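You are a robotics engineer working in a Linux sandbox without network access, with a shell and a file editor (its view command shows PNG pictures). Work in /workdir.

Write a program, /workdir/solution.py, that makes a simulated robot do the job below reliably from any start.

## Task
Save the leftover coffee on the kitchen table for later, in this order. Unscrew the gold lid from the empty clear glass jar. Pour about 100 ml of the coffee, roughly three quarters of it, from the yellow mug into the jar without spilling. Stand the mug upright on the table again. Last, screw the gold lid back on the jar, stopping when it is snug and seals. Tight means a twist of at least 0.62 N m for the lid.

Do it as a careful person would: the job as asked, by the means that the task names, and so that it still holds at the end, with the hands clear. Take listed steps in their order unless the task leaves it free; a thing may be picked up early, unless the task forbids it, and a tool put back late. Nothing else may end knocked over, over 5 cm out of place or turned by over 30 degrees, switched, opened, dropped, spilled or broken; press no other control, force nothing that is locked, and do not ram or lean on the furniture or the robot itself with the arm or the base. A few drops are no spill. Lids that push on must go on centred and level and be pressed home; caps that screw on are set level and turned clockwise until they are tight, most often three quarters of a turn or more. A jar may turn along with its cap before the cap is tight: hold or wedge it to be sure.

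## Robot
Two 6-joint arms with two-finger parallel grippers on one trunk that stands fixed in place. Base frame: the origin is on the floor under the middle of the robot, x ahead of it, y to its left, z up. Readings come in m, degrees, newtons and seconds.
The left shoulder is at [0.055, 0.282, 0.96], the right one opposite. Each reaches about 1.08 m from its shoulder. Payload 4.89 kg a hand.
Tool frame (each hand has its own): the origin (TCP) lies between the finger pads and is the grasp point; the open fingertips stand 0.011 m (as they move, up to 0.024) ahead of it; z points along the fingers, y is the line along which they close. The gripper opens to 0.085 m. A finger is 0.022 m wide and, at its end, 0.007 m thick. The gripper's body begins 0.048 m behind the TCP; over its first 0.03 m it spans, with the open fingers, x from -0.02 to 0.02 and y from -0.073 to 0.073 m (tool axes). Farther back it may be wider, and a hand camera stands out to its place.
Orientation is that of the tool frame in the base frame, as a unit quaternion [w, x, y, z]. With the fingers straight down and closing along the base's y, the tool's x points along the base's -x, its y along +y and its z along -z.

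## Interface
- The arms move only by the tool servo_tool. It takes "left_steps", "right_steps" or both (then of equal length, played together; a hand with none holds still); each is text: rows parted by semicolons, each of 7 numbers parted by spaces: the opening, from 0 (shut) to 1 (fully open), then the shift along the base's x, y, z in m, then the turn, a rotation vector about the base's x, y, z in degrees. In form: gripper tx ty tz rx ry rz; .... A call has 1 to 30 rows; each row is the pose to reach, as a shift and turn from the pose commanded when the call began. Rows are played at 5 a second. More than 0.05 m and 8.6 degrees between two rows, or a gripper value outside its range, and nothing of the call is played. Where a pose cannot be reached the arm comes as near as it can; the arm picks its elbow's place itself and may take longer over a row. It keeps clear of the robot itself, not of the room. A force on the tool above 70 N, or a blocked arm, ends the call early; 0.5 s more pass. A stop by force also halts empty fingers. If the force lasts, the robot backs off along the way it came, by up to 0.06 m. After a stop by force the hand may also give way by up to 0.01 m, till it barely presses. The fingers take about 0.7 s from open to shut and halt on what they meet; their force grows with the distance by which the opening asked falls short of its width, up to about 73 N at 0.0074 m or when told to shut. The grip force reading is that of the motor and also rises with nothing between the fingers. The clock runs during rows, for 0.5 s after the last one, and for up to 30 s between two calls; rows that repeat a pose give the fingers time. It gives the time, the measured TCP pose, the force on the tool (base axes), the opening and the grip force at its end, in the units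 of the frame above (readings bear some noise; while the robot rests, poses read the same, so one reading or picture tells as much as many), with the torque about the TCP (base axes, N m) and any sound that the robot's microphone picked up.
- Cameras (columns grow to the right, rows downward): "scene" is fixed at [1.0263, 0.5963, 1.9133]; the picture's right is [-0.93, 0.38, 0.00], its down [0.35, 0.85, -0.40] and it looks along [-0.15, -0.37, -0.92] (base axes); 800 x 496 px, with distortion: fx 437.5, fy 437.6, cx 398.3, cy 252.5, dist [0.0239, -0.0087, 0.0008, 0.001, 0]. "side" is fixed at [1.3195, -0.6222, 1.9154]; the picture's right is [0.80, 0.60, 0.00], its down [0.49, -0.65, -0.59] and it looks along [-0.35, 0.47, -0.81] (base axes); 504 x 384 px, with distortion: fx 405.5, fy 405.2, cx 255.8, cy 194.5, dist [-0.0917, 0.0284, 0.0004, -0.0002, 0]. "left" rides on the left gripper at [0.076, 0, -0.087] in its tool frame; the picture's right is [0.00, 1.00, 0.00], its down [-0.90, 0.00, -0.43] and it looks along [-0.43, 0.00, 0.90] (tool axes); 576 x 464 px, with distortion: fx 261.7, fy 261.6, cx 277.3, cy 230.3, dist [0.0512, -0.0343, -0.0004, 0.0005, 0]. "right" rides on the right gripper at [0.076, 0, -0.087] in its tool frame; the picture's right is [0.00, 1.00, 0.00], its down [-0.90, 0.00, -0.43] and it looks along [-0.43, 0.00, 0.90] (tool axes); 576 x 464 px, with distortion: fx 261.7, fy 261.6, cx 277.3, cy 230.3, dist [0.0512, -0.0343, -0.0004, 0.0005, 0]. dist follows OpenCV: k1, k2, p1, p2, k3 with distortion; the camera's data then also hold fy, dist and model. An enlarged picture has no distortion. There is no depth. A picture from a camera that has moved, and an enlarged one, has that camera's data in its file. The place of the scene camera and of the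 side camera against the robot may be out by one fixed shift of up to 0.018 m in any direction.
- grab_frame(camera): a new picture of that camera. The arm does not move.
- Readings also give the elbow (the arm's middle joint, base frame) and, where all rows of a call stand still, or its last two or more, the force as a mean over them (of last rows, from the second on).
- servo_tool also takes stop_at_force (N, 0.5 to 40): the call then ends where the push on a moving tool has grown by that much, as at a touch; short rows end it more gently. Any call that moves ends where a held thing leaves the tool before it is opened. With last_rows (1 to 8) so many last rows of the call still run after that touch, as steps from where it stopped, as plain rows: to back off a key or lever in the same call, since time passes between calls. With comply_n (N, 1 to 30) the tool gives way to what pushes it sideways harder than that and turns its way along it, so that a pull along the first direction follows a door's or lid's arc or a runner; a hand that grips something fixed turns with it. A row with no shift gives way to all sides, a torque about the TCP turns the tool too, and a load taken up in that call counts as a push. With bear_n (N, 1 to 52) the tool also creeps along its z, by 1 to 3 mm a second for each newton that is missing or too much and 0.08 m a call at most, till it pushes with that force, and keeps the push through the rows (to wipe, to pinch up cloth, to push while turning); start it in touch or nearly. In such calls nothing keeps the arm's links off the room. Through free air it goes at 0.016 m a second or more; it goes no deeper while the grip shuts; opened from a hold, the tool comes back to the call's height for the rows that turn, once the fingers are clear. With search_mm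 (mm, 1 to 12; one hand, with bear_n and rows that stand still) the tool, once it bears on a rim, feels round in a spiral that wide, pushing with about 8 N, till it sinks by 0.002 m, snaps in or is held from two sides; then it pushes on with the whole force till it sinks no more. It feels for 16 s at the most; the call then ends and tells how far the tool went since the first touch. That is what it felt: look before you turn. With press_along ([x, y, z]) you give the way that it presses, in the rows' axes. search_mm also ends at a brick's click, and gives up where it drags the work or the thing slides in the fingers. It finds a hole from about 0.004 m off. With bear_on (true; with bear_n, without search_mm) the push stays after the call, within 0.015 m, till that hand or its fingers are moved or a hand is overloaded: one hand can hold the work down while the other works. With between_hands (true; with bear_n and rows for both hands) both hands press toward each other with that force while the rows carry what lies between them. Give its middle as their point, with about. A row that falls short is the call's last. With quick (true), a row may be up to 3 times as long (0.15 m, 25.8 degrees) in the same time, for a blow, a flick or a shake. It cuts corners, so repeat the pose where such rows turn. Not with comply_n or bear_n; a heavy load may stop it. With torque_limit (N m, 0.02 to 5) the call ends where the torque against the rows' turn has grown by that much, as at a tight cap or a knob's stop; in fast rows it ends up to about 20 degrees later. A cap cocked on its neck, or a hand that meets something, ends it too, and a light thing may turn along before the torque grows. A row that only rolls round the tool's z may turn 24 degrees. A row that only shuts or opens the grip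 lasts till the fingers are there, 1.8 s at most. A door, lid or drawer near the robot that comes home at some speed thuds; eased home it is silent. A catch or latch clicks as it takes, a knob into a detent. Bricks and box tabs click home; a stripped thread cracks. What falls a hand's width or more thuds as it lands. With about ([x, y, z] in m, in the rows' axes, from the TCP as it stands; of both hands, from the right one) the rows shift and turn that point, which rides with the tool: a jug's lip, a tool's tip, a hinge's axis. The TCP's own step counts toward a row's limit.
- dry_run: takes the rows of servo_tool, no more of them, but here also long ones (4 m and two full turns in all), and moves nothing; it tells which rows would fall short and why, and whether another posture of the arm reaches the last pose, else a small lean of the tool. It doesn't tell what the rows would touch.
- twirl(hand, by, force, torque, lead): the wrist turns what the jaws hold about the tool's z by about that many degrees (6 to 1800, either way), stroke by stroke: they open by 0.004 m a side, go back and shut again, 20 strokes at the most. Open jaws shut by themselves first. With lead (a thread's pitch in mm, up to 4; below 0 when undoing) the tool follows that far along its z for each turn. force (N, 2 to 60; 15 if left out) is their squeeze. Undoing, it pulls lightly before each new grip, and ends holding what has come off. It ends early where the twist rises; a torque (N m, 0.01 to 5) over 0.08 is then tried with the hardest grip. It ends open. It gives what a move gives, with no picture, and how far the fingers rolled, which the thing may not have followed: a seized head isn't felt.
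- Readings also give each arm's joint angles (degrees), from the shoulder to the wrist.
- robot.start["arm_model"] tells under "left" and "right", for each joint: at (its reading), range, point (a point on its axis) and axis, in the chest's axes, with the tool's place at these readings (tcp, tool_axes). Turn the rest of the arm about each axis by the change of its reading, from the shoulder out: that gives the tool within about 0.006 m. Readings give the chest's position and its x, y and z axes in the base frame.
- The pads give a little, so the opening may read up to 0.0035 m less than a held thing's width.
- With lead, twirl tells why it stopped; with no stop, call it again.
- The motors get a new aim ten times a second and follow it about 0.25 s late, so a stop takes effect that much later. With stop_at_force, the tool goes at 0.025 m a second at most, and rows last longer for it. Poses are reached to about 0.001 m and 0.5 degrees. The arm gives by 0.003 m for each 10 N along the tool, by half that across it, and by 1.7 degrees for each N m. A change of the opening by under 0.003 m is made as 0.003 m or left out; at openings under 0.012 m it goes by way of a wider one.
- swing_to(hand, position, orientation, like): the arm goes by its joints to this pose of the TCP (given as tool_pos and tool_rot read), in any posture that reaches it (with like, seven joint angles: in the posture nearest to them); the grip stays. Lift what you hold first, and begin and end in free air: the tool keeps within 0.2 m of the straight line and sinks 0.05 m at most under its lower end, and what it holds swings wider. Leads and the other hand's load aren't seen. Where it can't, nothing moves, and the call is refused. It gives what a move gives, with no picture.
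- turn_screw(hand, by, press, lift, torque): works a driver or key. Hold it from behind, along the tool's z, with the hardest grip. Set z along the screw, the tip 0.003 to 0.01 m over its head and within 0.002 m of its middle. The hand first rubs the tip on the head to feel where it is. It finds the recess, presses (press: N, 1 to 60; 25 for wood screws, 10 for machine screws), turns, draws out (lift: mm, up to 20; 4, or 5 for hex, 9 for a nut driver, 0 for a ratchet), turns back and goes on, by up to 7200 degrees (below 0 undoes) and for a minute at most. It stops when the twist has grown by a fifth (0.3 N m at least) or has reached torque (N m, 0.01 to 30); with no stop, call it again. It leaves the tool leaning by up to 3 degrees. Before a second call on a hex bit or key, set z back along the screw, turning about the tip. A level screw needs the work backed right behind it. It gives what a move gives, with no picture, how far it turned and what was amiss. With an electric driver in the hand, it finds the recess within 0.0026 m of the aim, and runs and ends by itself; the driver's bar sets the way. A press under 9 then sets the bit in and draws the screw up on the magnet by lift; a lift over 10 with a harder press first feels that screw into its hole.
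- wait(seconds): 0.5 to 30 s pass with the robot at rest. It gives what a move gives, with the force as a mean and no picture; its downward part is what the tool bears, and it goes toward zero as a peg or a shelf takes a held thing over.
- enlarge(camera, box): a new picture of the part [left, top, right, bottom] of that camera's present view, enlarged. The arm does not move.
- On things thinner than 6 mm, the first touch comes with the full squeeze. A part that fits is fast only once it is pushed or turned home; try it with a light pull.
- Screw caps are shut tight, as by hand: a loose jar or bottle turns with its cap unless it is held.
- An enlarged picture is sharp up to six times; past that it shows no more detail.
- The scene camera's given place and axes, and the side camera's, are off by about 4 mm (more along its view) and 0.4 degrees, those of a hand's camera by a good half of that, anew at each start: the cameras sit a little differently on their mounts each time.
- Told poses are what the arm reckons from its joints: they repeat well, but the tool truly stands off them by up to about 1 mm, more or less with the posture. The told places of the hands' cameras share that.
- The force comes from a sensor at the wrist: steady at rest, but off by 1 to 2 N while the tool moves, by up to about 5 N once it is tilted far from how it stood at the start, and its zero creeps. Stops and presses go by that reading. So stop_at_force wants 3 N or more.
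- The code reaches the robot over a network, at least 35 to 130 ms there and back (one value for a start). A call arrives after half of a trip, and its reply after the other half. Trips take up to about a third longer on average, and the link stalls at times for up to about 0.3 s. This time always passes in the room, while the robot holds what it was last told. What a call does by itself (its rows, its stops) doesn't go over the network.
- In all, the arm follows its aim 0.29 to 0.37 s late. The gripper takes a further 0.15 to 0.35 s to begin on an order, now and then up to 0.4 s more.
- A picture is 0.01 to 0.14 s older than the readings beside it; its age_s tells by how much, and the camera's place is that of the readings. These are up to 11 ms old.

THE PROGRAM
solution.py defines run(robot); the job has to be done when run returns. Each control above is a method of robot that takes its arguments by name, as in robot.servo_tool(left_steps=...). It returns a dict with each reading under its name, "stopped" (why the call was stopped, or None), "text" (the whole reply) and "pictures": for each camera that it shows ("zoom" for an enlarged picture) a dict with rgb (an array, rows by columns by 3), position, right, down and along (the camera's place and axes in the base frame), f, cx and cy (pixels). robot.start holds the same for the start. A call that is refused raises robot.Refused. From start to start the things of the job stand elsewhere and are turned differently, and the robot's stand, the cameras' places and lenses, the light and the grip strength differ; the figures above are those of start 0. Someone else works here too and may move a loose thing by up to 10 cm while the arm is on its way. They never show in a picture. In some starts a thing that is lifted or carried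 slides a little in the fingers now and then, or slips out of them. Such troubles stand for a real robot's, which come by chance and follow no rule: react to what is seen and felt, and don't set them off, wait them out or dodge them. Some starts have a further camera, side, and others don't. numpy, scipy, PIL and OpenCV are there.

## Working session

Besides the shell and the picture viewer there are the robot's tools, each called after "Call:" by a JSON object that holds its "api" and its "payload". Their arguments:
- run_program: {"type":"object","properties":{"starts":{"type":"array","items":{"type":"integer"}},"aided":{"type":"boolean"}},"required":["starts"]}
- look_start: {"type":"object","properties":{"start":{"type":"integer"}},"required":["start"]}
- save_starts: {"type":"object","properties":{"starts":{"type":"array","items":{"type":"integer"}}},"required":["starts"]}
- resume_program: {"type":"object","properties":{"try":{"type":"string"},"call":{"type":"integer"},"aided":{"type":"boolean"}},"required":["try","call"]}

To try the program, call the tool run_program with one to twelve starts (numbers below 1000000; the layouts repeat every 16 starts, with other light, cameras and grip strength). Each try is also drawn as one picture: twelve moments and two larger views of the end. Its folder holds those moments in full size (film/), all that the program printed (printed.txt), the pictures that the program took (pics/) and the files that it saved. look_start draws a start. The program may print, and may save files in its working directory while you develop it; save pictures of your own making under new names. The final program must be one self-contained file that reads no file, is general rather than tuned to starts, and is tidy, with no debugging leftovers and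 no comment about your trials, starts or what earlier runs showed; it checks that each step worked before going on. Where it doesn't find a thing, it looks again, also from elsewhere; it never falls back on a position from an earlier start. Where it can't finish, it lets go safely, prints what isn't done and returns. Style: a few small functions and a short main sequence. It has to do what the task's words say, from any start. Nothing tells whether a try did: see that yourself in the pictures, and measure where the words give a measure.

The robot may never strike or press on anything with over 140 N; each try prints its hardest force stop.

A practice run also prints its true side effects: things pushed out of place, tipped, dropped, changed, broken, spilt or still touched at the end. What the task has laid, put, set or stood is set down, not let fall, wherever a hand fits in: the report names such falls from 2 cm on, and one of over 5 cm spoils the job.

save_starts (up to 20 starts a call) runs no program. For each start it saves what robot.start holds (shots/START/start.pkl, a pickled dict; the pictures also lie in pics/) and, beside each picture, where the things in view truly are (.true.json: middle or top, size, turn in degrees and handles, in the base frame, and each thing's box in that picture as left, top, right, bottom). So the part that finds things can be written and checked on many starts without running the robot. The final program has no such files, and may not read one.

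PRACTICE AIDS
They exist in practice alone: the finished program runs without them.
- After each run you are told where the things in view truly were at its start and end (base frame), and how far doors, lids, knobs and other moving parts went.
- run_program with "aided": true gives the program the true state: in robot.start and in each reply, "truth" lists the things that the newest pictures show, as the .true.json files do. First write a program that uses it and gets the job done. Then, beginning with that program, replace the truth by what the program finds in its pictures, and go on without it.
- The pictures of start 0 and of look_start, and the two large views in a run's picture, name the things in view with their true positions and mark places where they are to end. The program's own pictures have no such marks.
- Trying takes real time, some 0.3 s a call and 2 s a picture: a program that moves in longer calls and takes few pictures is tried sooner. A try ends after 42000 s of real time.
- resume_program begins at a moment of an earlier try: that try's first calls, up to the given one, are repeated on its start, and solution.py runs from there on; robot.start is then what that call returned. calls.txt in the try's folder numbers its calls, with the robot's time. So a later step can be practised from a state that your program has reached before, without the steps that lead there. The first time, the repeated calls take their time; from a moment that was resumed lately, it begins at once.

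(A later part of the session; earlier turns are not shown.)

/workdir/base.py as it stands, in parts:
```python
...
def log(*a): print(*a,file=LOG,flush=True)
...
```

Call:
{"api": "run_program", "payload": {"starts": [0,1,2,6,8,10], "aided": true}}

```text
start 0: the program ran to its end; ended at 238 s after 143 calls; force stops 0; side effects: none; picture: runs/009_start0/film.png
truly, at the start (base frame, m): empty jar middle [0.779, 0.109, 0.8], turned 85.0 degrees; mug middle [0.87, -0.008, 0.8], turned 130.0 degrees; kitchen table top [0.995, -0.075, 0.75], turned 180.0 degrees; folded glasses middle [0.725, 0.26, 0.771], turned -118.0 degrees; lid middle [0.778, 0.11, 0.845], turned 85.0 degrees; sweetener box middle [0.765, -0.22, 0.778], turned 165.0 degrees
truly, at the end (base frame, m): empty jar middle [0.755, 0.105, 0.8], turned 86.0 degrees; mug middle [0.872, -0.009, 0.8], turned 130.0 degrees; kitchen table top [0.995, -0.075, 0.75], turned 180.0 degrees; lid middle [0.754, 0.105, 0.845], turned 113.0 degrees; folded glasses middle [0.725, 0.26, 0.771], turned -118.0 degrees; sweetener box middle [0.765, -0.22, 0.778], turned 165.0 degrees; biscuit middle [0.858, -0.24, 0.778], turned 156.0 degrees; biscuit middle [0.874, -0.246, 0.778], turned 156.0 degrees
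truly, parts that move: jug lid turns from 0 (shut) to 75 (open) degrees: -0 at the start, -0 to -0 on the way, -0 at the end

start 1: the program ran to its end; ended at 231 s after 146 calls; force stops 0; side effects: spilled 11 ml, which were soaked up; picture: runs/009_start1/film.png
truly, at the start (base frame, m): empty jar middle [0.803, 0.106, 0.8], turned 178.0 degrees; mug middle [0.82, -0.008, 0.8], turned 130.0 degrees; kitchen table top [0.945, -0.075, 0.75], turned 180.0 degrees; lid middle [0.803, 0.106, 0.845], turned 178.0 degrees; folded glasses middle [0.675, 0.26, 0.771], turned -118.0 degrees; sweetener box middle [0.715, -0.22, 0.778], turned 165.0 degrees; milk carton middle [0.97, 0.15, 0.809], turned -155.0 degrees
truly, at the end (base frame, m): empty jar middle [0.804, 0.1, 0.8], turned 174.0 degrees; mug middle [0.82, -0.008, 0.8], turned 130.0 degrees; kitchen table top [0.945, -0.075, 0.75], turned 180.0 degrees; lid middle [0.804, 0.1, 0.845], turned -125.0 degrees; folded glasses middle [0.673, 0.261, 0.771], turned -120.0 degrees; sweetener box middle [0.715, -0.219, 0.778], turned 163.0 degrees; milk carton middle [0.97, 0.15, 0.809], turned -155.0 degrees; biscuit middle [0.808, -0.24, 0.778], turned 156.0 degrees; biscuit middle [0.824, -0.246, 0.778], turned 157.0 degrees; jug lid middle [0.854, -0.446, 0.929], turned to -0.0 degrees (shut 0.0, open 75.0); biscuit middle [0.84, -0.253, 0.778], turned 157.0 degrees; biscuit middle [0.856, -0.259, 0.778], turned 157.0 degrees; biscuit middle [0.873, -0.266, 0.778], turned 157.0 degrees
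truly, parts that move: jug lid turns from 0 (shut) to 75 (open) degrees: -0 at the start, -0 to -0 on the way, -0 at the end

start 2: the program crashed; ended at 157 s after 100 calls; force stops 0; side effects: none; picture: runs/009_start2/film.png
truly, at the start (base frame, m): empty jar middle [0.795, 0.062, 0.8], turned 179.0 degrees; mug middle [0.87, -0.058, 0.8], turned 130.0 degrees; kitchen table top [0.995, -0.125, 0.75], turned 180.0 degrees; folded glasses middle [0.725, 0.21, 0.771], turned -118.0 degrees; lid middle [0.795, 0.062, 0.845], turned 179.0 degrees
truly, at the end (base frame, m): empty jar middle [0.788, 0.061, 0.8], turned -175.0 degrees; mug middle [0.876, -0.064, 0.8], turned 130.0 degrees; kitchen table top [0.995, -0.125, 0.75], turned 180.0 degrees; lid middle [0.758, -0.11, 0.759], turned -158.0 degrees; milk carton middle [1.02, 0.1, 0.809], turned -155.0 degrees; sweetener box middle [0.765, -0.27, 0.778], turned 165.0 degrees; folded glasses middle [0.725, 0.21, 0.771], turned -118.0 degrees; teaspoon middle [1.085, 0.01, 0.756], turned -130.0 degrees; biscuit middle [0.858, -0.29, 0.778], turned 156.0 degrees; biscuit middle [0.874, -0.296, 0.778], turned 157.0 degrees; biscuit middle [0.89, -0.303, 0.778], turned 157.0 degrees; tablecloth middle [1.061, -0.16, 0.74], its own corners [[1.07, 0.36, 0.751], [0.638, -0.15, 0.662], [1.07, -0.681, 0.751], [1.347, -0.162, 0.504]], 89% lying open; biscuit middle [0.906, -0.309, 0.778], turned 157.0 degrees; biscuit middle [0.923, -0.316, 0.778], turned 157.0 degrees; biscuit middle [0.939, -0.322, 0.778], turned 156.0 degrees; biscuit middle [0.955, -0.329, 0.778], turned 156.0 degrees
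truly, parts that move: jug lid turns from 0 (shut) to 75 (open) degrees: -0 at the start, -0 to -0 on the way, -0 at the end
Traceback (most recent call last):
  File "solution.py", line 145, in run
    g=grab_jar(robot,L,h,jar,'ring')
  File "solution.py", line 71, in grab_jar
    L.swing(g-0.16*fwd(h)+0.16*UP,Rj,[14,43,0,112,60,-84,0])
    ~~~~~~~^^^^^^^^^^^^^^^^^^^^^^^^^^^^^^^^^^^^^^^^^^^^^^^^^
  File "solution.py", line 49, in swing
    return s.call('swing_to',hand=s.side,position=list(map(float,p)),orientation=list(map(float,np.roll(R.as_quat(),1))),**k)
           ~~~~~~^^^^^^^^^^^^^^^^^^^^^^^^^^^^^^^^^^^^^^^^^^^^^^^^^^^^^^^^^^^^^^^^^^^^^^^^^^^^^^^^^^^^^^^^^^^^^^^^^^^^^^^^^^^^
  File "solution.py", line 28, in call
    r=getattr(s.robot,name)(**k)
Refused: it found no way there; nothing moved

start 6: the program ran to its end; ended at 218 s after 142 calls; force stops 0; side effects: spilled 12 ml, which were soaked up; picture: runs/009_start6/film.png
truly, at the start (base frame, m): empty jar middle [0.818, 0.106, 0.8], turned -179.0 degrees; mug middle [0.92, -0.008, 0.8], turned 130.0 degrees; kitchen table top [1.045, -0.075, 0.75], turned 180.0 degrees; lid middle [0.817, 0.107, 0.845], turned -179.0 degrees; sweetener box middle [0.815, -0.22, 0.778], turned 165.0 degrees; folded glasses middle [0.775, 0.26, 0.771], turned -118.0 degrees
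truly, at the end (base frame, m): empty jar middle [0.818, 0.107, 0.8], turned 180.0 degrees; mug middle [0.921, -0.008, 0.8], turned 130.0 degrees; kitchen table top [1.045, -0.075, 0.75], turned 180.0 degrees; lid middle [0.818, 0.107, 0.845], turned -80.0 degrees; folded glasses middle [0.775, 0.26, 0.771], turned -118.0 degrees; sweetener box middle [0.815, -0.22, 0.778], turned 165.0 degrees
truly, parts that move: jug lid turns from 0 (shut) to 75 (open) degrees: -0 at the start, -0 to -0 on the way, -0 at the end

start 8: the program ran to its end; ended at 208 s after 136 calls; force stops 0; side effects: none; picture: runs/009_start8/film.png
truly, at the start (base frame, m): empty jar middle [0.742, 0.054, 0.8], turned -6.0 degrees; mug middle [0.87, -0.058, 0.8], turned 130.0 degrees; kitchen table top [0.995, -0.125, 0.75], turned 180.0 degrees; lid middle [0.741, 0.055, 0.845], turned -6.0 degrees; folded glasses middle [0.725, 0.21, 0.771], turned -118.0 degrees; jug lid middle [0.904, -0.496, 0.929], turned to -0.0 degrees (shut 0.0, open 75.0); sweetener box middle [0.765, -0.27, 0.778], turned 165.0 degrees; biscuit middle [0.857, -0.292, 0.778], turned 158.0 degrees; biscuit middle [0.873, -0.299, 0.778], turned 158.0 degrees; biscuit middle [0.889, -0.306, 0.778], turned 158.0 degrees; thermal jug middle [0.887, -0.49, 0.84], turned 162.0 degrees; biscuit middle [0.905, -0.312, 0.778], turned 158.0 degrees
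truly, at the end (base frame, m): empty jar middle [0.742, 0.054, 0.8], turned -7.0 degrees; mug middle [0.87, -0.057, 0.8], turned 131.0 degrees; kitchen table top [0.995, -0.125, 0.75], turned 180.0 degrees; lid middle [0.741, 0.055, 0.845], turned 84.0 degrees; folded glasses middle [0.725, 0.21, 0.771], turned -118.0 degrees; sweetener box middle [0.765, -0.27, 0.778], turned 165.0 degrees; biscuit middle [0.857, -0.29, 0.778], turned 156.0 degrees
truly, parts that move: jug lid turns from 0 (shut) to 75 (open) degrees: -0 at the start, -0 to -0 on the way, -0 at the end

start 10: the program ran to its end; ended at 226 s after 146 calls; force stops 0; side effects: mug table tipped; spilled 23 ml or g; spilled 48 ml, which were soaked up; something was spilt; picture: runs/009_start10/film.png
truly, at the start (base frame, m): empty jar middle [0.873, 0.111, 0.8], turned -2.0 degrees; mug middle [0.87, -0.008, 0.8], turned 130.0 degrees; kitchen table top [0.995, -0.075, 0.75], turned 180.0 degrees; jug lid middle [0.904, -0.446, 0.929], turned to -0.0 degrees (shut 0.0, open 75.0); sweetener box middle [0.765, -0.22, 0.778], turned 165.0 degrees; biscuit middle [0.857, -0.242, 0.778], turned 158.0 degrees
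truly, at the end (base frame, m): empty jar middle [0.87, 0.096, 0.8], turned -1.0 degrees; mug middle [0.836, -0.033, 0.779], turned 61.0 degrees; kitchen table top [0.995, -0.075, 0.75], turned 180.0 degrees; lid middle [0.87, 0.096, 0.845], turned 74.0 degrees; folded glasses middle [0.725, 0.26, 0.771], turned -118.0 degrees; milk carton middle [1.02, 0.15, 0.809], turned -155.0 degrees; sweetener box middle [0.767, -0.217, 0.778], turned 162.0 degrees; biscuit middle [0.858, -0.24, 0.778], turned 156.0 degrees; biscuit middle [0.874, -0.246, 0.778], turned 157.0 degrees; teaspoon middle [1.085, 0.06, 0.756], turned -130.0 degrees
truly, parts that move: jug lid turns from 0 (shut) to 75 (open) degrees: -0 at the start, -0 to -0 on the way, -0 at the end
```

```bash
cd /workdir; ls -la --time-style=full-iso runs/009_start*/film.png | cut -c30-; ls runs/009_start1 | tr '\n' ' '; cat > lg.sh <<'E'
#!/bin/bash
sed -e 's/ m=\[[^]]*\]//' -e 's/\[servo /[/' -e 's/ gf=[0-9.]*//' -e 's/ \[\] |/ |/' -e 's/  */ /g' -e 's/, /,/g' -e 's/stopped in row \([0-9]*\) ([a-z ]*): /R\1 /' -e 's/the force on the tool changed.*got"\]/touch/' /workdir/runs/$1/log.txt
E
chmod +x lg.sh; for s in 1 6; do echo == $s; ./lg.sh 009_start$s | awk '/o=0.07[23]/ && /^\[(wait )?l/' | sed -n 1,32p | cut -c1-190 | sed 's/lid\[[^]]*\] [-0-9/]*//' | tail -22; done
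```

```text
545 1970-01-01 00:00:00.000000000 +0000 runs/009_start0/film.png
759 1970-01-01 00:00:00.000000000 +0000 runs/009_start1/film.png
281 1970-01-01 00:00:00.000000000 +0000 runs/009_start10/film.png
792 1970-01-01 00:00:00.000000000 +0000 runs/009_start2/film.png
775 1970-01-01 00:00:00.000000000 +0000 runs/009_start6/film.png
152 1970-01-01 00:00:00.000000000 +0000 runs/009_start8/film.png
calls.txt film film.png log.txt pics printed.txt shot001_survey.pkl shot002_survey.pkl shot003_survey.pkl shot004_x.pkl shot005_x.pkl shot006_jar_far.pkl shot007_jar_near.pkl shot008_jar_held.pkl shot009_x.pkl shot010_lid_hover.pkl shot011_lid_hover.pkl shot012_lid_gripped.pkl shot013_lid_lifted.pkl shot014_lid_lifted_l.pkl shot015_lid_table.pkl shot016_mug_far.pkl shot017_mug_near.pkl shot018_mug_held.pkl shot019_mug_lifted.pkl shot020_obs.pkl shot021_pour40.pkl shot022_pour50.pkl shot023_level50.pkl shot024_pour60.pkl shot025_level60.pkl shot026_pour68.pkl shot027_level68.pkl shot028_pour74.pkl shot029_level74.pkl shot030_pour78.pkl shot031_level78.pkl shot032_mug_after.pkl shot033_levelend.pkl shot034_ring_far.pkl shot035_ring_near.pkl shot036_ring_held.pkl shot037_lid_table2.pkl shot038_lid_table3.pkl shot039_lid_held.pkl shot040_x.pkl shot041_ring_top.pkl shot042_lid_over.pkl solution.py == 1
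[l t=101.0] p=[ 0.8205 -0.0081 0.9478] f=[ 0.2 -1. -4.1] o=0.0733 | jar[0.764,0.097,0.8] 178/2  mug[0.821,-0.009,0.925] 130/0
[l t=104.8] p=[0.7798 0.1909 0.9494] f=[-0.1 -0.2 -3.8] o=0.0733 | jar[0.764,0.097,0.8] 178/2  mug[0.78,0.191,0.926] 80/0
[l t=108.4] p=[0.7763 0.1643 0.9123] f=[ 0.6 -1.1 -3.9] o=0.0733 | jar[0.764,0.097,0.8] 178/2  mug[0.779,0.178,0.894] 80/40
[l t=111.9] p=[0.7737 0.1488 0.8974] f=[ 1.9 0. -3.9] o=0.0733 | jar[0.764,0.097,0.8] 178/2  mug[0.777,0.166,0.882] 80/50
[wait l t=114.0] p=[0.7737 0.1487 0.8973] f=[ 2.1 0. -3.7] o=0.0733 | jar[0.764,0.097,0.8] 178/2  mug[0.777,0.166,0.882] 80/50
[l t=117.5] p=[0.7724 0.1465 0.8964] f=[ 2. 1.6 -1.8] o=0.0733 | jar[0.764,0.096,0.8] 177/2  mug[0.776,0.166,0.884] 80/60
[wait l t=119.6] p=[0.7725 0.1466 0.8964] f=[ 2. 1.7 -2. ] o=0.0733 | jar[0.764,0.096,0.8] 177/2  mug[0.776,0.166,0.884] 80/60
[l t=122.6] p=[0.7716 0.1436 0.8969] f=[2.2 1.7 0.2] o=0.0733 | jar[0.764,0.095,0.8] 177/2  mug[0.776,0.164,0.887] 80/66
[wait l t=124.7] p=[0.7716 0.1436 0.897 ] f=[ 2.2 1.7 -0.1] o=0.0733 | jar[0.764,0.095,0.8] 177/2  mug[0.776,0.164,0.887] 80/66
[l t=127.3] p=[0.7717 0.1402 0.8983] f=[2.4 1.6 0.6] o=0.0733 | jar[0.764,0.096,0.8] 177/2  mug[0.776,0.162,0.891] 80/72
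[wait l t=129.4] p=[0.7717 0.1402 0.8983] f=[2.6 1.6 0.3] o=0.0733 | jar[0.764,0.096,0.8] 177/2  mug[0.776,0.162,0.891] 80/72
[l t=131.4] p=[0.7716 0.1386 0.8989] f=[3.2 1.8 2.5] o=0.0733 | jar[0.764,0.095,0.8] 177/2  mug[0.776,0.161,0.893] 81/76
[wait l t=133.4] p=[0.7716 0.1385 0.8989] f=[3.1 1.5 2.3] o=0.0733 | jar[0.764,0.095,0.8] 177/2  mug[0.776,0.161,0.893] 81/76
[l t=136.2] p=[0.7751 0.1603 0.9098] f=[ 1.2 -0.2 -3.2] o=0.0733 | jar[0.763,0.093,0.8] 177/2  mug[0.778,0.176,0.892] 80/43
[l t=140.2] p=[0.7805 0.1899 0.9493] f=[-0.3 -1.4 -2.7] o=0.0733 | jar[0.763,0.093,0.8] 177/2  mug[0.781,0.189,0.925] 80/2
[l t=143.9] p=[ 0.8194 -0.0071 0.9472] f=[ 0.6 -0.8 -2.6] o=0.0733 | jar[0.763,0.093,0.8] 177/2  mug[0.82,-0.008,0.923] 130/2
[l t=146.3] p=[ 0.8209 -0.0082 0.8354] f=[-0.3 -1.3 -2.3] o=0.0733 | jar[0.763,0.093,0.8] 177/2  mug[0.822,-0.009,0.811] 130/2
[l t=148.4] p=[ 0.8197 -0.0082 0.8234] f=[-0.2 -1.4 -2.2] o=0.0733 ["R7 touch | jar[0.763,0.093,0.8] 177/2  mug[0.82,-0.008,0.8] 130/0
[l t=163.6] p=[0.7605 0.0943 0.8099] f=[ 2.1 0.5 -1.2] o=0.0736 | jar[0.763,0.092,0.8] 176/2  mug[0.82,-0.008,0.8] 130/0
[l t=222.4] p=[0.7602 0.0943 0.8174] f=[ 3. -0.3 -4. ] o=0.0733 | jar[0.763,0.092,0.807] 174/0  mug[0.82,-0.008,0.8] 130/0
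[l t=223.8] p=[0.8007 0.1024 0.819 ] f=[ 2.5 -0.5 -3.4] o=0.0733 | jar[0.803,0.1,0.809] 174/0  mug[0.82,-0.008,0.8] 130/0
[l t=225.6] p=[0.8013 0.1024 0.81 ] f=[ 3.4 -0.2 -0.5] o=0.0733 ["R5 touch | jar[0.804,0.1,0.8] 174/0  mug[0.82,-0.008,0.8] 130/0
== 6
[l t=94.0] p=[ 0.9196 -0.0082 0.823 ] f=[-0.3 -1.1 1.2] o=0.0732 | jar[0.768,0.096,0.799] -180/0  mug[0.92,-0.008,0.8] 130/0
[l t=95.4] p=[ 0.9201 -0.0079 0.8424] f=[ 0.5 -1.5 -3.2] o=0.0732 | jar[0.768,0.096,0.799] -180/0  mug[0.921,-0.008,0.819] 130/0
[l t=97.7] p=[ 0.9199 -0.0082 0.9486] f=[ 0.2 -1.2 -3.1] o=0.0732 | jar[0.768,0.096,0.799] -180/0  mug[0.92,-0.008,0.925] 130/0
[l t=101.8] p=[0.7844 0.1895 0.9487] f=[ 1. -0.8 -3.9] o=0.0732 | jar[0.768,0.096,0.799] -180/0  mug[0.784,0.189,0.926] 80/1
[l t=105.3] p=[0.7802 0.163 0.9127] f=[-0.4 -0.3 -3.7] o=0.0732 | jar[0.768,0.096,0.799] -180/0  mug[0.782,0.177,0.894] 80/39
[l t=108.7] p=[0.7771 0.1483 0.8964] f=[-0.6 0.3 -4.3] o=0.0732 | jar[0.768,0.096,0.799] -180/0  mug[0.78,0.166,0.881] 80/50
[wait l t=110.7] p=[0.777 0.1482 0.8965] f=[-0.7 0.5 -4.1] o=0.0732 | jar[0.768,0.096,0.799] -180/0  mug[0.78,0.165,0.881] 80/50
[l t=114.1] p=[0.7768 0.1449 0.8962] f=[-0.6 0.7 -3.7] o=0.0732 | jar[0.768,0.096,0.799] -180/0  mug[0.78,0.165,0.883] 80/59
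[wait l t=116.2] p=[0.7768 0.1451 0.8962] f=[-0.8 0.8 -3.8] o=0.0732 | jar[0.768,0.096,0.799] -180/0  mug[0.78,0.165,0.883] 80/59
[l t=119.2] p=[0.7762 0.1426 0.8972] f=[-1.5 0.5 -2. ] o=0.0732 | jar[0.768,0.096,0.799] -180/0  mug[0.779,0.164,0.887] 80/68
[wait l t=121.2] p=[0.7763 0.1426 0.8972] f=[-1.3 1. -1.6] o=0.0732 | jar[0.768,0.096,0.799] -180/0  mug[0.78,0.164,0.887] 80/68
[l t=123.7] p=[0.7753 0.1399 0.8982] f=[-1.4 0.4 0.4] o=0.0732 | jar[0.768,0.096,0.799] -180/0  mug[0.779,0.162,0.891] 81/73
[wait l t=125.7] p=[0.7753 0.1399 0.8982] f=[-1.3 0. 0.3] o=0.0732 | jar[0.768,0.096,0.799] -180/0  mug[0.779,0.162,0.891] 81/73
[l t=127.6] p=[0.7752 0.1379 0.8992] f=[-1.2 -0.9 1.9] o=0.0732 | jar[0.768,0.096,0.799] -180/0  mug[0.779,0.16,0.893] 80/77
[wait l t=129.6] p=[0.7753 0.1381 0.8992] f=[-1.3 -1.1 1.8] o=0.0732 | jar[0.768,0.096,0.799] -180/0  mug[0.779,0.161,0.893] 80/77
[l t=132.3] p=[0.7798 0.1579 0.9095] f=[-0.3 -0.9 -3.1] o=0.0732 | jar[0.768,0.096,0.799] -180/0  mug[0.782,0.174,0.892] 80/44
[l t=136.2] p=[0.7844 0.1907 0.9493] f=[ 0.4 -1. -3.5] o=0.0732 | jar[0.768,0.096,0.799] -180/0  mug[0.784,0.19,0.926] 80/1
[l t=140.5] p=[ 0.9194 -0.0092 0.9477] f=[-0.2 -1.4 -2.1] o=0.0732 | jar[0.768,0.096,0.799] -180/0  mug[0.92,-0.009,0.924] 130/1
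[l t=142.8] p=[ 0.9204 -0.0075 0.8353] f=[-0.3 -1.5 -1.5] o=0.0732 | jar[0.768,0.096,0.799] -180/0  mug[0.921,-0.008,0.812] 130/1
[l t=145.0] p=[ 0.9204 -0.008 0.8231] f=[-0.4 -0.7 -0.7] o=0.0732 ["R7 touch | jar[0.768,0.096,0.799] -180/0  mug[0.921,-0.008,0.8] 130/0
```

```bash
cd /workdir && ls && cat base.py && cat exp.py
```

```text
base.py
exp.py
exp2.py
grid.py
kin.py
lg.sh
mont.py
pics
pr.sh
runs
shots
solution.py
start0
summ.py
import numpy as np, cv2, pickle, time
from scipy.spatial.transform import Rotation as Rot
np.set_printoptions(precision=4,suppress=True,linewidth=170)
UP=np.array([0,0,1.])
LOG=open('log.txt','w')
def log(*a): print(*a,file=LOG,flush=True)
SHOTS=[]
def shot(robot,cam,tag):
    r=robot.grab_frame(camera=cam); keep(r,cam,tag); return r
def keep(r,cam,tag):
    p=dict(r['pictures'][cam]); p['rgb']=cv2.imencode('.png',p['rgb'])[1]
    SHOTS.append(dict(tag=tag,pic=p,truth=r.get('truth'),state={k:v for k,v in Hand.last.items() if k.startswith(('left_','right_'))})); pickle.dump(SHOTS[-1],open(f'shot{len(SHOTS):03d}_{tag}.pkl','wb'))
def aim(h,p):
    h,p=np.radians([h,p]); f=np.array([np.cos(h),np.sin(h),0])
    z=f*np.cos(p)-UP*np.sin(p); x=f*np.sin(p)+UP*np.cos(p)
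    return Rot.from_matrix(np.c_[x,np.cross(z,x),z])
def fwd(h): return np.array([np.cos(np.radians(h)),np.sin(np.radians(h)),0])
class Hand:
    last=None
    def __init__(s,robot,side):
        s.robot,s.side=robot,side; s.grip=1.0 if robot.start[side+'_opening']>0.08 else 0.0; Hand.last=robot.start
    def r(s,k): return np.array(Hand.last[f'{s.side}_{k}'])
    @property
    def pos(s): return s.r('tool_pos')
    @property
    def rot(s): return Rot.from_quat(np.roll(s.r('tool_rot'),-1))
    def call(s,name,**k):
        r=getattr(s.robot,name)(**k)
        if 't' in r: Hand.last=r
        extra=[l for l in r['text'].split('\n') if not any(l.startswith(p) for p in ('t:','left_','right_','chest')) and 'joints allow' not in l]
        T=truth(r) if 'truth' in r else {}
        log(f"[{name[:5]} {s.side[0]} t={r.get('t')}] p={s.pos} f={s.r('ft_force')} m={s.r('torque')} o={s.r('opening')} gf={s.r('grasp_force')} {extra} |",*[f"{k[-3:]}{T[k]['centre']} {T[k]['yaw']:.0f}/{T[k]['tilt']}" for k in ('empty jar','lid','mug') if k in T])
        return r
    def rows(s,rows,**k):
        txt=';'.join(' '.join(f'{v:.5f}' for v in [s.grip,*r]) for r in rows)
        return s.call('servo_tool',**{s.side+'_steps':txt},**k)
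    def move(s,p=None,R=None,step=0.03,turn=7,**k):
        d=np.zeros(3) if p is None else np.array(p)-s.pos
        w=np.zeros(3) if R is None else (R*s.rot.inv()).as_rotvec(degrees=True)
        n=max(1,int(np.ceil(max(np.linalg.norm(d)/step,np.linalg.norm(w)/turn))))
        if n>30:
            r=s.rows([np.r_[d,w]*(i+1)/n for i in range(30)],**k)
            return r if r['stopped'] else s.move(p,R,step,turn,**k)
        return s.rows([np.r_[d,w]*(i+1)/n for i in range(n)],**k)
    def set_grip(s,g,n=1):
        s.grip=g; return s.rows([np.zeros(6)]*n)
    def swing(s,p,R,like=None):
        k={} if like is None else dict(like=list(like))
        return s.call('swing_to',hand=s.side,position=list(map(float,p)),orientation=list(map(float,np.roll(R.as_quat(),1))),**k)
def truth(r): return {t['name']:t for t in r['truth']}
def project(pic,P):
    d=np.atleast_2d(P)-pic['position']; x=d@pic['right'];y=d@pic['down'];z=d@pic['along']
    x,y=x/z,y/z
    if 'dist' in pic:
        k1,k2,p1,p2,k3=pic['dist']; r2=x*x+y*y; g=1+k1*r2+k2*r2*r2+k3*r2**3
        x,y=x*g+2*p1*x*y+p2*(r2+2*x*x),y*g+p1*(r2+2*y*y)+2*p2*x*y
    return np.c_[pic['f']*x+pic['cx'],pic.get('fy',pic['f'])*y+pic['cy']]
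def zoom(robot,cam,P,rad,pic=None):
    pic=pic or robot.grab_frame(camera=cam)['pictures'][cam]
    c=project(pic,P)[0]; h=rad*pic['f']/np.linalg.norm(P-pic['position']); H,W=pic['rgb'].shape[:2]
    box=[max(0,c[0]-h*W/H),max(0,c[1]-h),min(W,c[0]+h*W/H),min(H,c[1]+h)]
    return robot.enlarge(camera=cam,box=[int(b) for b in box])
RB=np.array([0.06,-0.42,0]); LB=np.array([0.06,0.42,0])
def tr(robot,name,cams=('right','left','scene'),tag=None):
    for c in cams+('right','left','scene'):
        t=truth(shot(robot,c,tag or 'x')); tag=None
        if name in t: return np.array(t[name]['centre'])
    raise Exception('not seen '+name)
def grab_jar(robot,L,h,jar,tag):
    Rj=aim(h,8); g=np.r_[jar[:2],0.81]-0.003*fwd(h)
    L.swing(g-0.16*fwd(h)+0.16*UP,Rj,[14,43,0,112,60,-84,0])
    for i in range(3):
        L.move(g-0.11*fwd(h)+0.07*UP,Rj)
        j=tr(robot,'empty jar',('left',),tag+'_far'); g=np.r_[j[:2],0.81]-0.003*fwd(h)
        L.move(g-0.065*fwd(h)+0.015*UP,Rj)
        jar=j; j=tr(robot,'empty jar',('left',),tag+'_near'); g=np.r_[j[:2],0.81]-0.003*fwd(h)
        if np.linalg.norm(j-jar)<0.004: break
        log('JAR MOVED')
    L.move(g,Rj,step=0.015)
    L.set_grip(0,2); shot(robot,'left',tag+'_held')
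    return g
def leave_jar(L,h):
    L.set_grip(1,2); p=L.pos
    L.move(p-0.07*fwd(h)+0.015*UP); L.move(p-0.16*fwd(h)+0.2*UP)
def carry_jar(L,d):
    p=L.pos; L.move(p+0.008*UP); L.move(p+d+0.008*UP,step=0.015); L.move(p+d-0.004*UP,step=0.003,stop_at_force=4)
def run(robot):
    L,R=Hand(robot,'left'),Hand(robot,'right')
    L.move([0.52,0.42,1.12])
    for p in ([0.72,-0.14,1.09],[0.66,0.0,1.10],[0.72,0.13,1.09]):
        R.move(p,aim(180,102)); r=shot(robot,'right','survey')
    jar=tr(robot,'empty jar'); mug=tr(robot,'mug')
    R.move([0.6,-0.2,1.1],aim(180,90))
    h=-28 if jar[0]>mug[0]-0.04 else -12
    g=grab_jar(robot,L,h,jar,'jar')
    d=np.zeros(3)
    while np.linalg.norm((g+d-RB)[:2])>0.875: d=d+[-0.005,-0.001,0]
    if np.any(d): carry_jar(L,d)
    lid=tr(robot,'lid',('left',))
    R.move(lid+0.07*UP,aim(h+225,90)); shot(robot,'right','lid_hover')
    R.move(lid+0.05*UP,aim(h+135,90)); shot(robot,'right','lid_hover')
    z=0.015
    for k in range(8):
        R.move(lid+z*UP,aim(h+135,90),step=0.015,turn=20 if k else 7)
        R.set_grip(0,1)
        if k==0: shot(robot,'right','lid_gripped')
        R.rows([[0,0,0.001*(i+1)/9,0,0,10*(i+1)] for i in range(9)]); z+=0.0008
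        if k>=3:
            r=R.rows([[0,0,0.002*(i+1),0,0,0] for i in range(5)],stop_at_force=6)
            if not r['stopped']: break
        R.set_grip(0.86,1)
    R.move(lid+0.045*UP,aim(h+180,90)); shot(robot,'right','lid_lifted'); shot(robot,'left','lid_lifted_l')
    spot=np.r_[min(lid[0],mug[0]-0.11),lid[1]-0.17,0.75]
    R.move(np.r_[spot[:2],R.pos[2]],aim(235,90)); R.move(spot+0.035*UP)
    R.move(spot+0.015*UP,step=0.003,stop_at_force=4)
    R.set_grip(1,1); R.move(spot+0.16*UP); shot(robot,'right','lid_table')
    Ro=aim(215,122); jar=lid*[1,1,0]+0.77*UP
    R.move(jar-0.35*fwd(35)+0.23*UP-Ro.apply([0.076,0,-0.087]),Ro)
    leave_jar(L,h)
    hm=-50; Rm=aim(hm,55); gm=np.r_[mug[:2],0.823]
    L.swing(gm-0.16*Rm.apply(UP)+0.05*UP,Rm,[14,54,0,80,173,65,152]); mug=tr(robot,'mug',('left',),'mug_far'); gm=np.r_[mug[:2],0.823]
    for i in range(3):
        L.move(gm-0.07*Rm.apply(UP),Rm)
        m=tr(robot,'mug',('left',),'mug_near'); gm=np.r_[m[:2],0.823]
        if np.linalg.norm(m-mug)<0.004: break
        log('MUG MOVED'); mug=m
    L.move(gm,Rm,step=0.015); L.set_grip(0,2); shot(robot,'left','mug_held')
    L.move(gm+0.02*UP,step=0.01)
    L.move(gm+0.125*UP,step=0.015); shot(robot,'left','mug_lifted')
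    r=shot(robot,'right','obs'); opic=r['pictures']['right']; jar=np.array(truth(r)['empty jar']['centre']); top=np.r_[jar[:2],0.85]
    hp=-100
    liploc=Rm.inv().apply(0.035*fwd(hm)+0.026*UP)
    def pose(t,s=-0.010,hh=None):
        if hh is None: hh=(0.015+(s+0.03)*np.cos(np.radians(t)))/np.sin(np.radians(t))
        Rr=aim(hp,55+t); return top+s*fwd(hp)+hh*UP-Rr.apply(liploc),Rr
    L.move(*pose(0,-0.06,0.125),step=0.015,turn=4)
    L.move(*pose(40,-0.025,0.06),step=0.015,turn=3); shot(robot,'left','pour40')
    for t in (50,60,68,74,78):
        L.move(*pose(t),step=0.004,turn=0.8); L.call('wait',seconds=1.5); shot(robot,'left',f'pour{t}'); keep(zoom(robot,'right',top-0.045*UP,0.09,opic),'zoom',f'level{t}')
    L.move(*pose(45,-0.02,0.055),step=0.01,turn=4)
    L.move(*pose(0,-0.06,0.125),step=0.015,turn=3); shot(robot,'left','mug_after')
    L.move(gm+0.125*UP,Rm,step=0.015,turn=4); L.move(gm+0.012*UP,Rm,step=0.015)
    L.move(gm-0.006*UP,Rm,step=0.003,stop_at_force=5); L.set_grip(1,2)
    L.move(gm-0.16*Rm.apply(UP)+0.05*UP,Rm); keep(zoom(robot,'right',top-0.045*UP,0.09,opic),'zoom',f'levelend')
    g=grab_jar(robot,L,h,jar,'ring')
    R.move(spot+0.16*UP,aim(235,90)); lid=tr(robot,'lid',('right',),'lid_table2'); R.move(lid+0.06*UP); lid=tr(robot,'lid',('right',),'lid_table3')
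    R.move(lid+0.016*UP,step=0.01); R.set_grip(0,1); R.move(np.r_[lid[:2],0.9]); l2=tr(robot,'lid',('right',),'lid_held'); off=l2-R.pos
    jar=tr(robot,'empty jar',('left',))
    R.move(np.r_[(jar-off)[:2],0.9]+0.04*fwd(h+45),aim(h+225,90)); shot(robot,'right','ring_top')
    R.move(np.r_[(jar-off)[:2],0.89]); shot(robot,'left','lid_over')
    R.move(np.r_[(jar-off)[:2],0.855],step=0.004,stop_at_force=4)
    for k in range(8):
        r=R.rows([[0,0,0,0,0,-6*(i+1)] for i in range(15)],bear_n=5,torque_limit=0.8)
        if r['stopped']: break
        R.set_grip(0.86,1); R.move(None,aim(h+225,90),turn=20); R.set_grip(0,1)
    R.call('wait',seconds=1)
    for k in range(6):
        if abs(R.r('torque')[2])>0.85: break
        R.rows([[0,0,0,0,0,-1*(i+1)] for i in range(3)]+[[0,0,0,0,0,-3]])
    R.set_grip(1,1); R.move(R.pos+0.06*UP); R.move([0.55,-0.2,1.08],aim(180,90))
    if np.linalg.norm(d)>0.03: carry_jar(L,-d)
    leave_jar(L,h)
```

```bash
cd /workdir && cat lg.sh pr.sh mont.py grid.py && ls runs && ls runs/009_start10 | head -80
```

```text
#!/bin/bash
sed -e 's/ m=\[[^]]*\]//' -e 's/\[servo /[/' -e 's/ gf=[0-9.]*//' -e 's/ \[\] |/ |/' -e 's/  */ /g' -e 's/, /,/g' -e 's/stopped in row \([0-9]*\) ([a-z ]*): /R\1 /' -e 's/the force on the tool changed.*got"\]/touch/' /workdir/runs/$1/log.txt
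#!/bin/bash
d=${1:-$(ls -d /workdir/runs/* | tail -1)}
sed -e 's/q=\[[^]]*\]//' -e 's/rv=\[[^]]*\]//' -e 's/servo_tool //' -e "s/'size': \[[^]]*\], //" -e "s/{'name': '[a-z ]*', //" -e 's/stop=None \[\]//' $d/printed.txt | cut -c1-${W:-200}
import sys
from PIL import Image
def mont(files,out,cols=2,scale=1.0):
    ims=[Image.open(f).convert('RGB') for f in files]
    ims=[i.resize((int(i.width*scale),int(i.height*scale)),Image.LANCZOS) for i in ims]
    w=max(i.width for i in ims);h=max(i.height for i in ims)
    rows=(len(ims)+cols-1)//cols
    m=Image.new('RGB',(w*cols,h*rows))
    for k,i in enumerate(ims): m.paste(i,((k%cols)*w,(k//cols)*h))
    m.save(out)
if __name__=='__main__':
    mont(sys.argv[4:],sys.argv[1],int(sys.argv[2]),float(sys.argv[3]))
import sys,json,glob,cv2,numpy as np
from base import *
def load(f):
    p=json.load(open(f.replace('.png','.json'))); p={k:(np.array(v) if isinstance(v,list) else v) for k,v in p.items()}
    p['rgb']=cv2.imread(f)[:,:,::-1].copy(); return p
if __name__=='__main__':
    d=sorted(glob.glob('runs/*'))[-1]; out=[]
    for f in sorted(glob.glob(d+'/pics/*zoom.png')):
        p=load(f); im=(255*(p['rgb']/255.)**0.55).astype(np.uint8); t=np.array([0.76,-0.02,1.0]); e=fwd(45)
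        for a in np.arange(-0.1,0.101,0.02):
            u=project(p,[t+a*e-0.04*UP,t+a*e+0.16*UP]).astype(int); cv2.line(im,tuple(u[0]),tuple(u[1]),(0,255,0) if abs(a)>1e-6 else (255,0,0),1)
        for a in np.arange(-0.04,0.161,0.02):
            u=project(p,[t-0.1*e+a*UP,t+0.1*e+a*UP]).astype(int); cv2.line(im,tuple(u[0]),tuple(u[1]),(0,255,0) if abs(a)>1e-6 else (255,0,0),1)
        out.append(im[:460])
    cv2.imwrite('pics/a.png',cv2.resize(np.hstack(out)[:,:,::-1],None,fx=1.15,fy=1.15))
002_start0
003_start3
004_start3
005_start3
006_start3
007_start3
008_start3
009_start0
009_start1
009_start10
009_start2
009_start6
009_start8
calls.txt
film
film.png
log.txt
pics
printed.txt
shot001_survey.pkl
shot002_survey.pkl
shot003_survey.pkl
shot004_x.pkl
shot005_x.pkl
shot006_jar_far.pkl
shot007_jar_near.pkl
shot008_jar_held.pkl
shot009_x.pkl
shot010_lid_hover.pkl
shot011_lid_hover.pkl
shot012_lid_gripped.pkl
shot013_lid_lifted.pkl
shot014_lid_lifted_l.pkl
shot015_lid_table.pkl
shot016_mug_far.pkl
shot017_mug_near.pkl
shot018_mug_held.pkl
shot019_mug_lifted.pkl
shot020_obs.pkl
shot021_pour40.pkl
shot022_pour50.pkl
shot023_level50.pkl
shot024_pour60.pkl
shot025_level60.pkl
shot026_pour68.pkl
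shot027_level68.pkl
shot028_pour74.pkl
shot029_level74.pkl
shot030_pour78.pkl
shot031_level78.pkl
shot032_mug_after.pkl
shot033_levelend.pkl
shot034_ring_far.pkl
shot035_ring_near.pkl
shot036_ring_held.pkl
shot037_lid_table2.pkl
shot038_lid_table3.pkl
shot039_lid_held.pkl
shot040_x.pkl
shot041_ring_top.pkl
shot042_lid_over.pkl
solution.py
```

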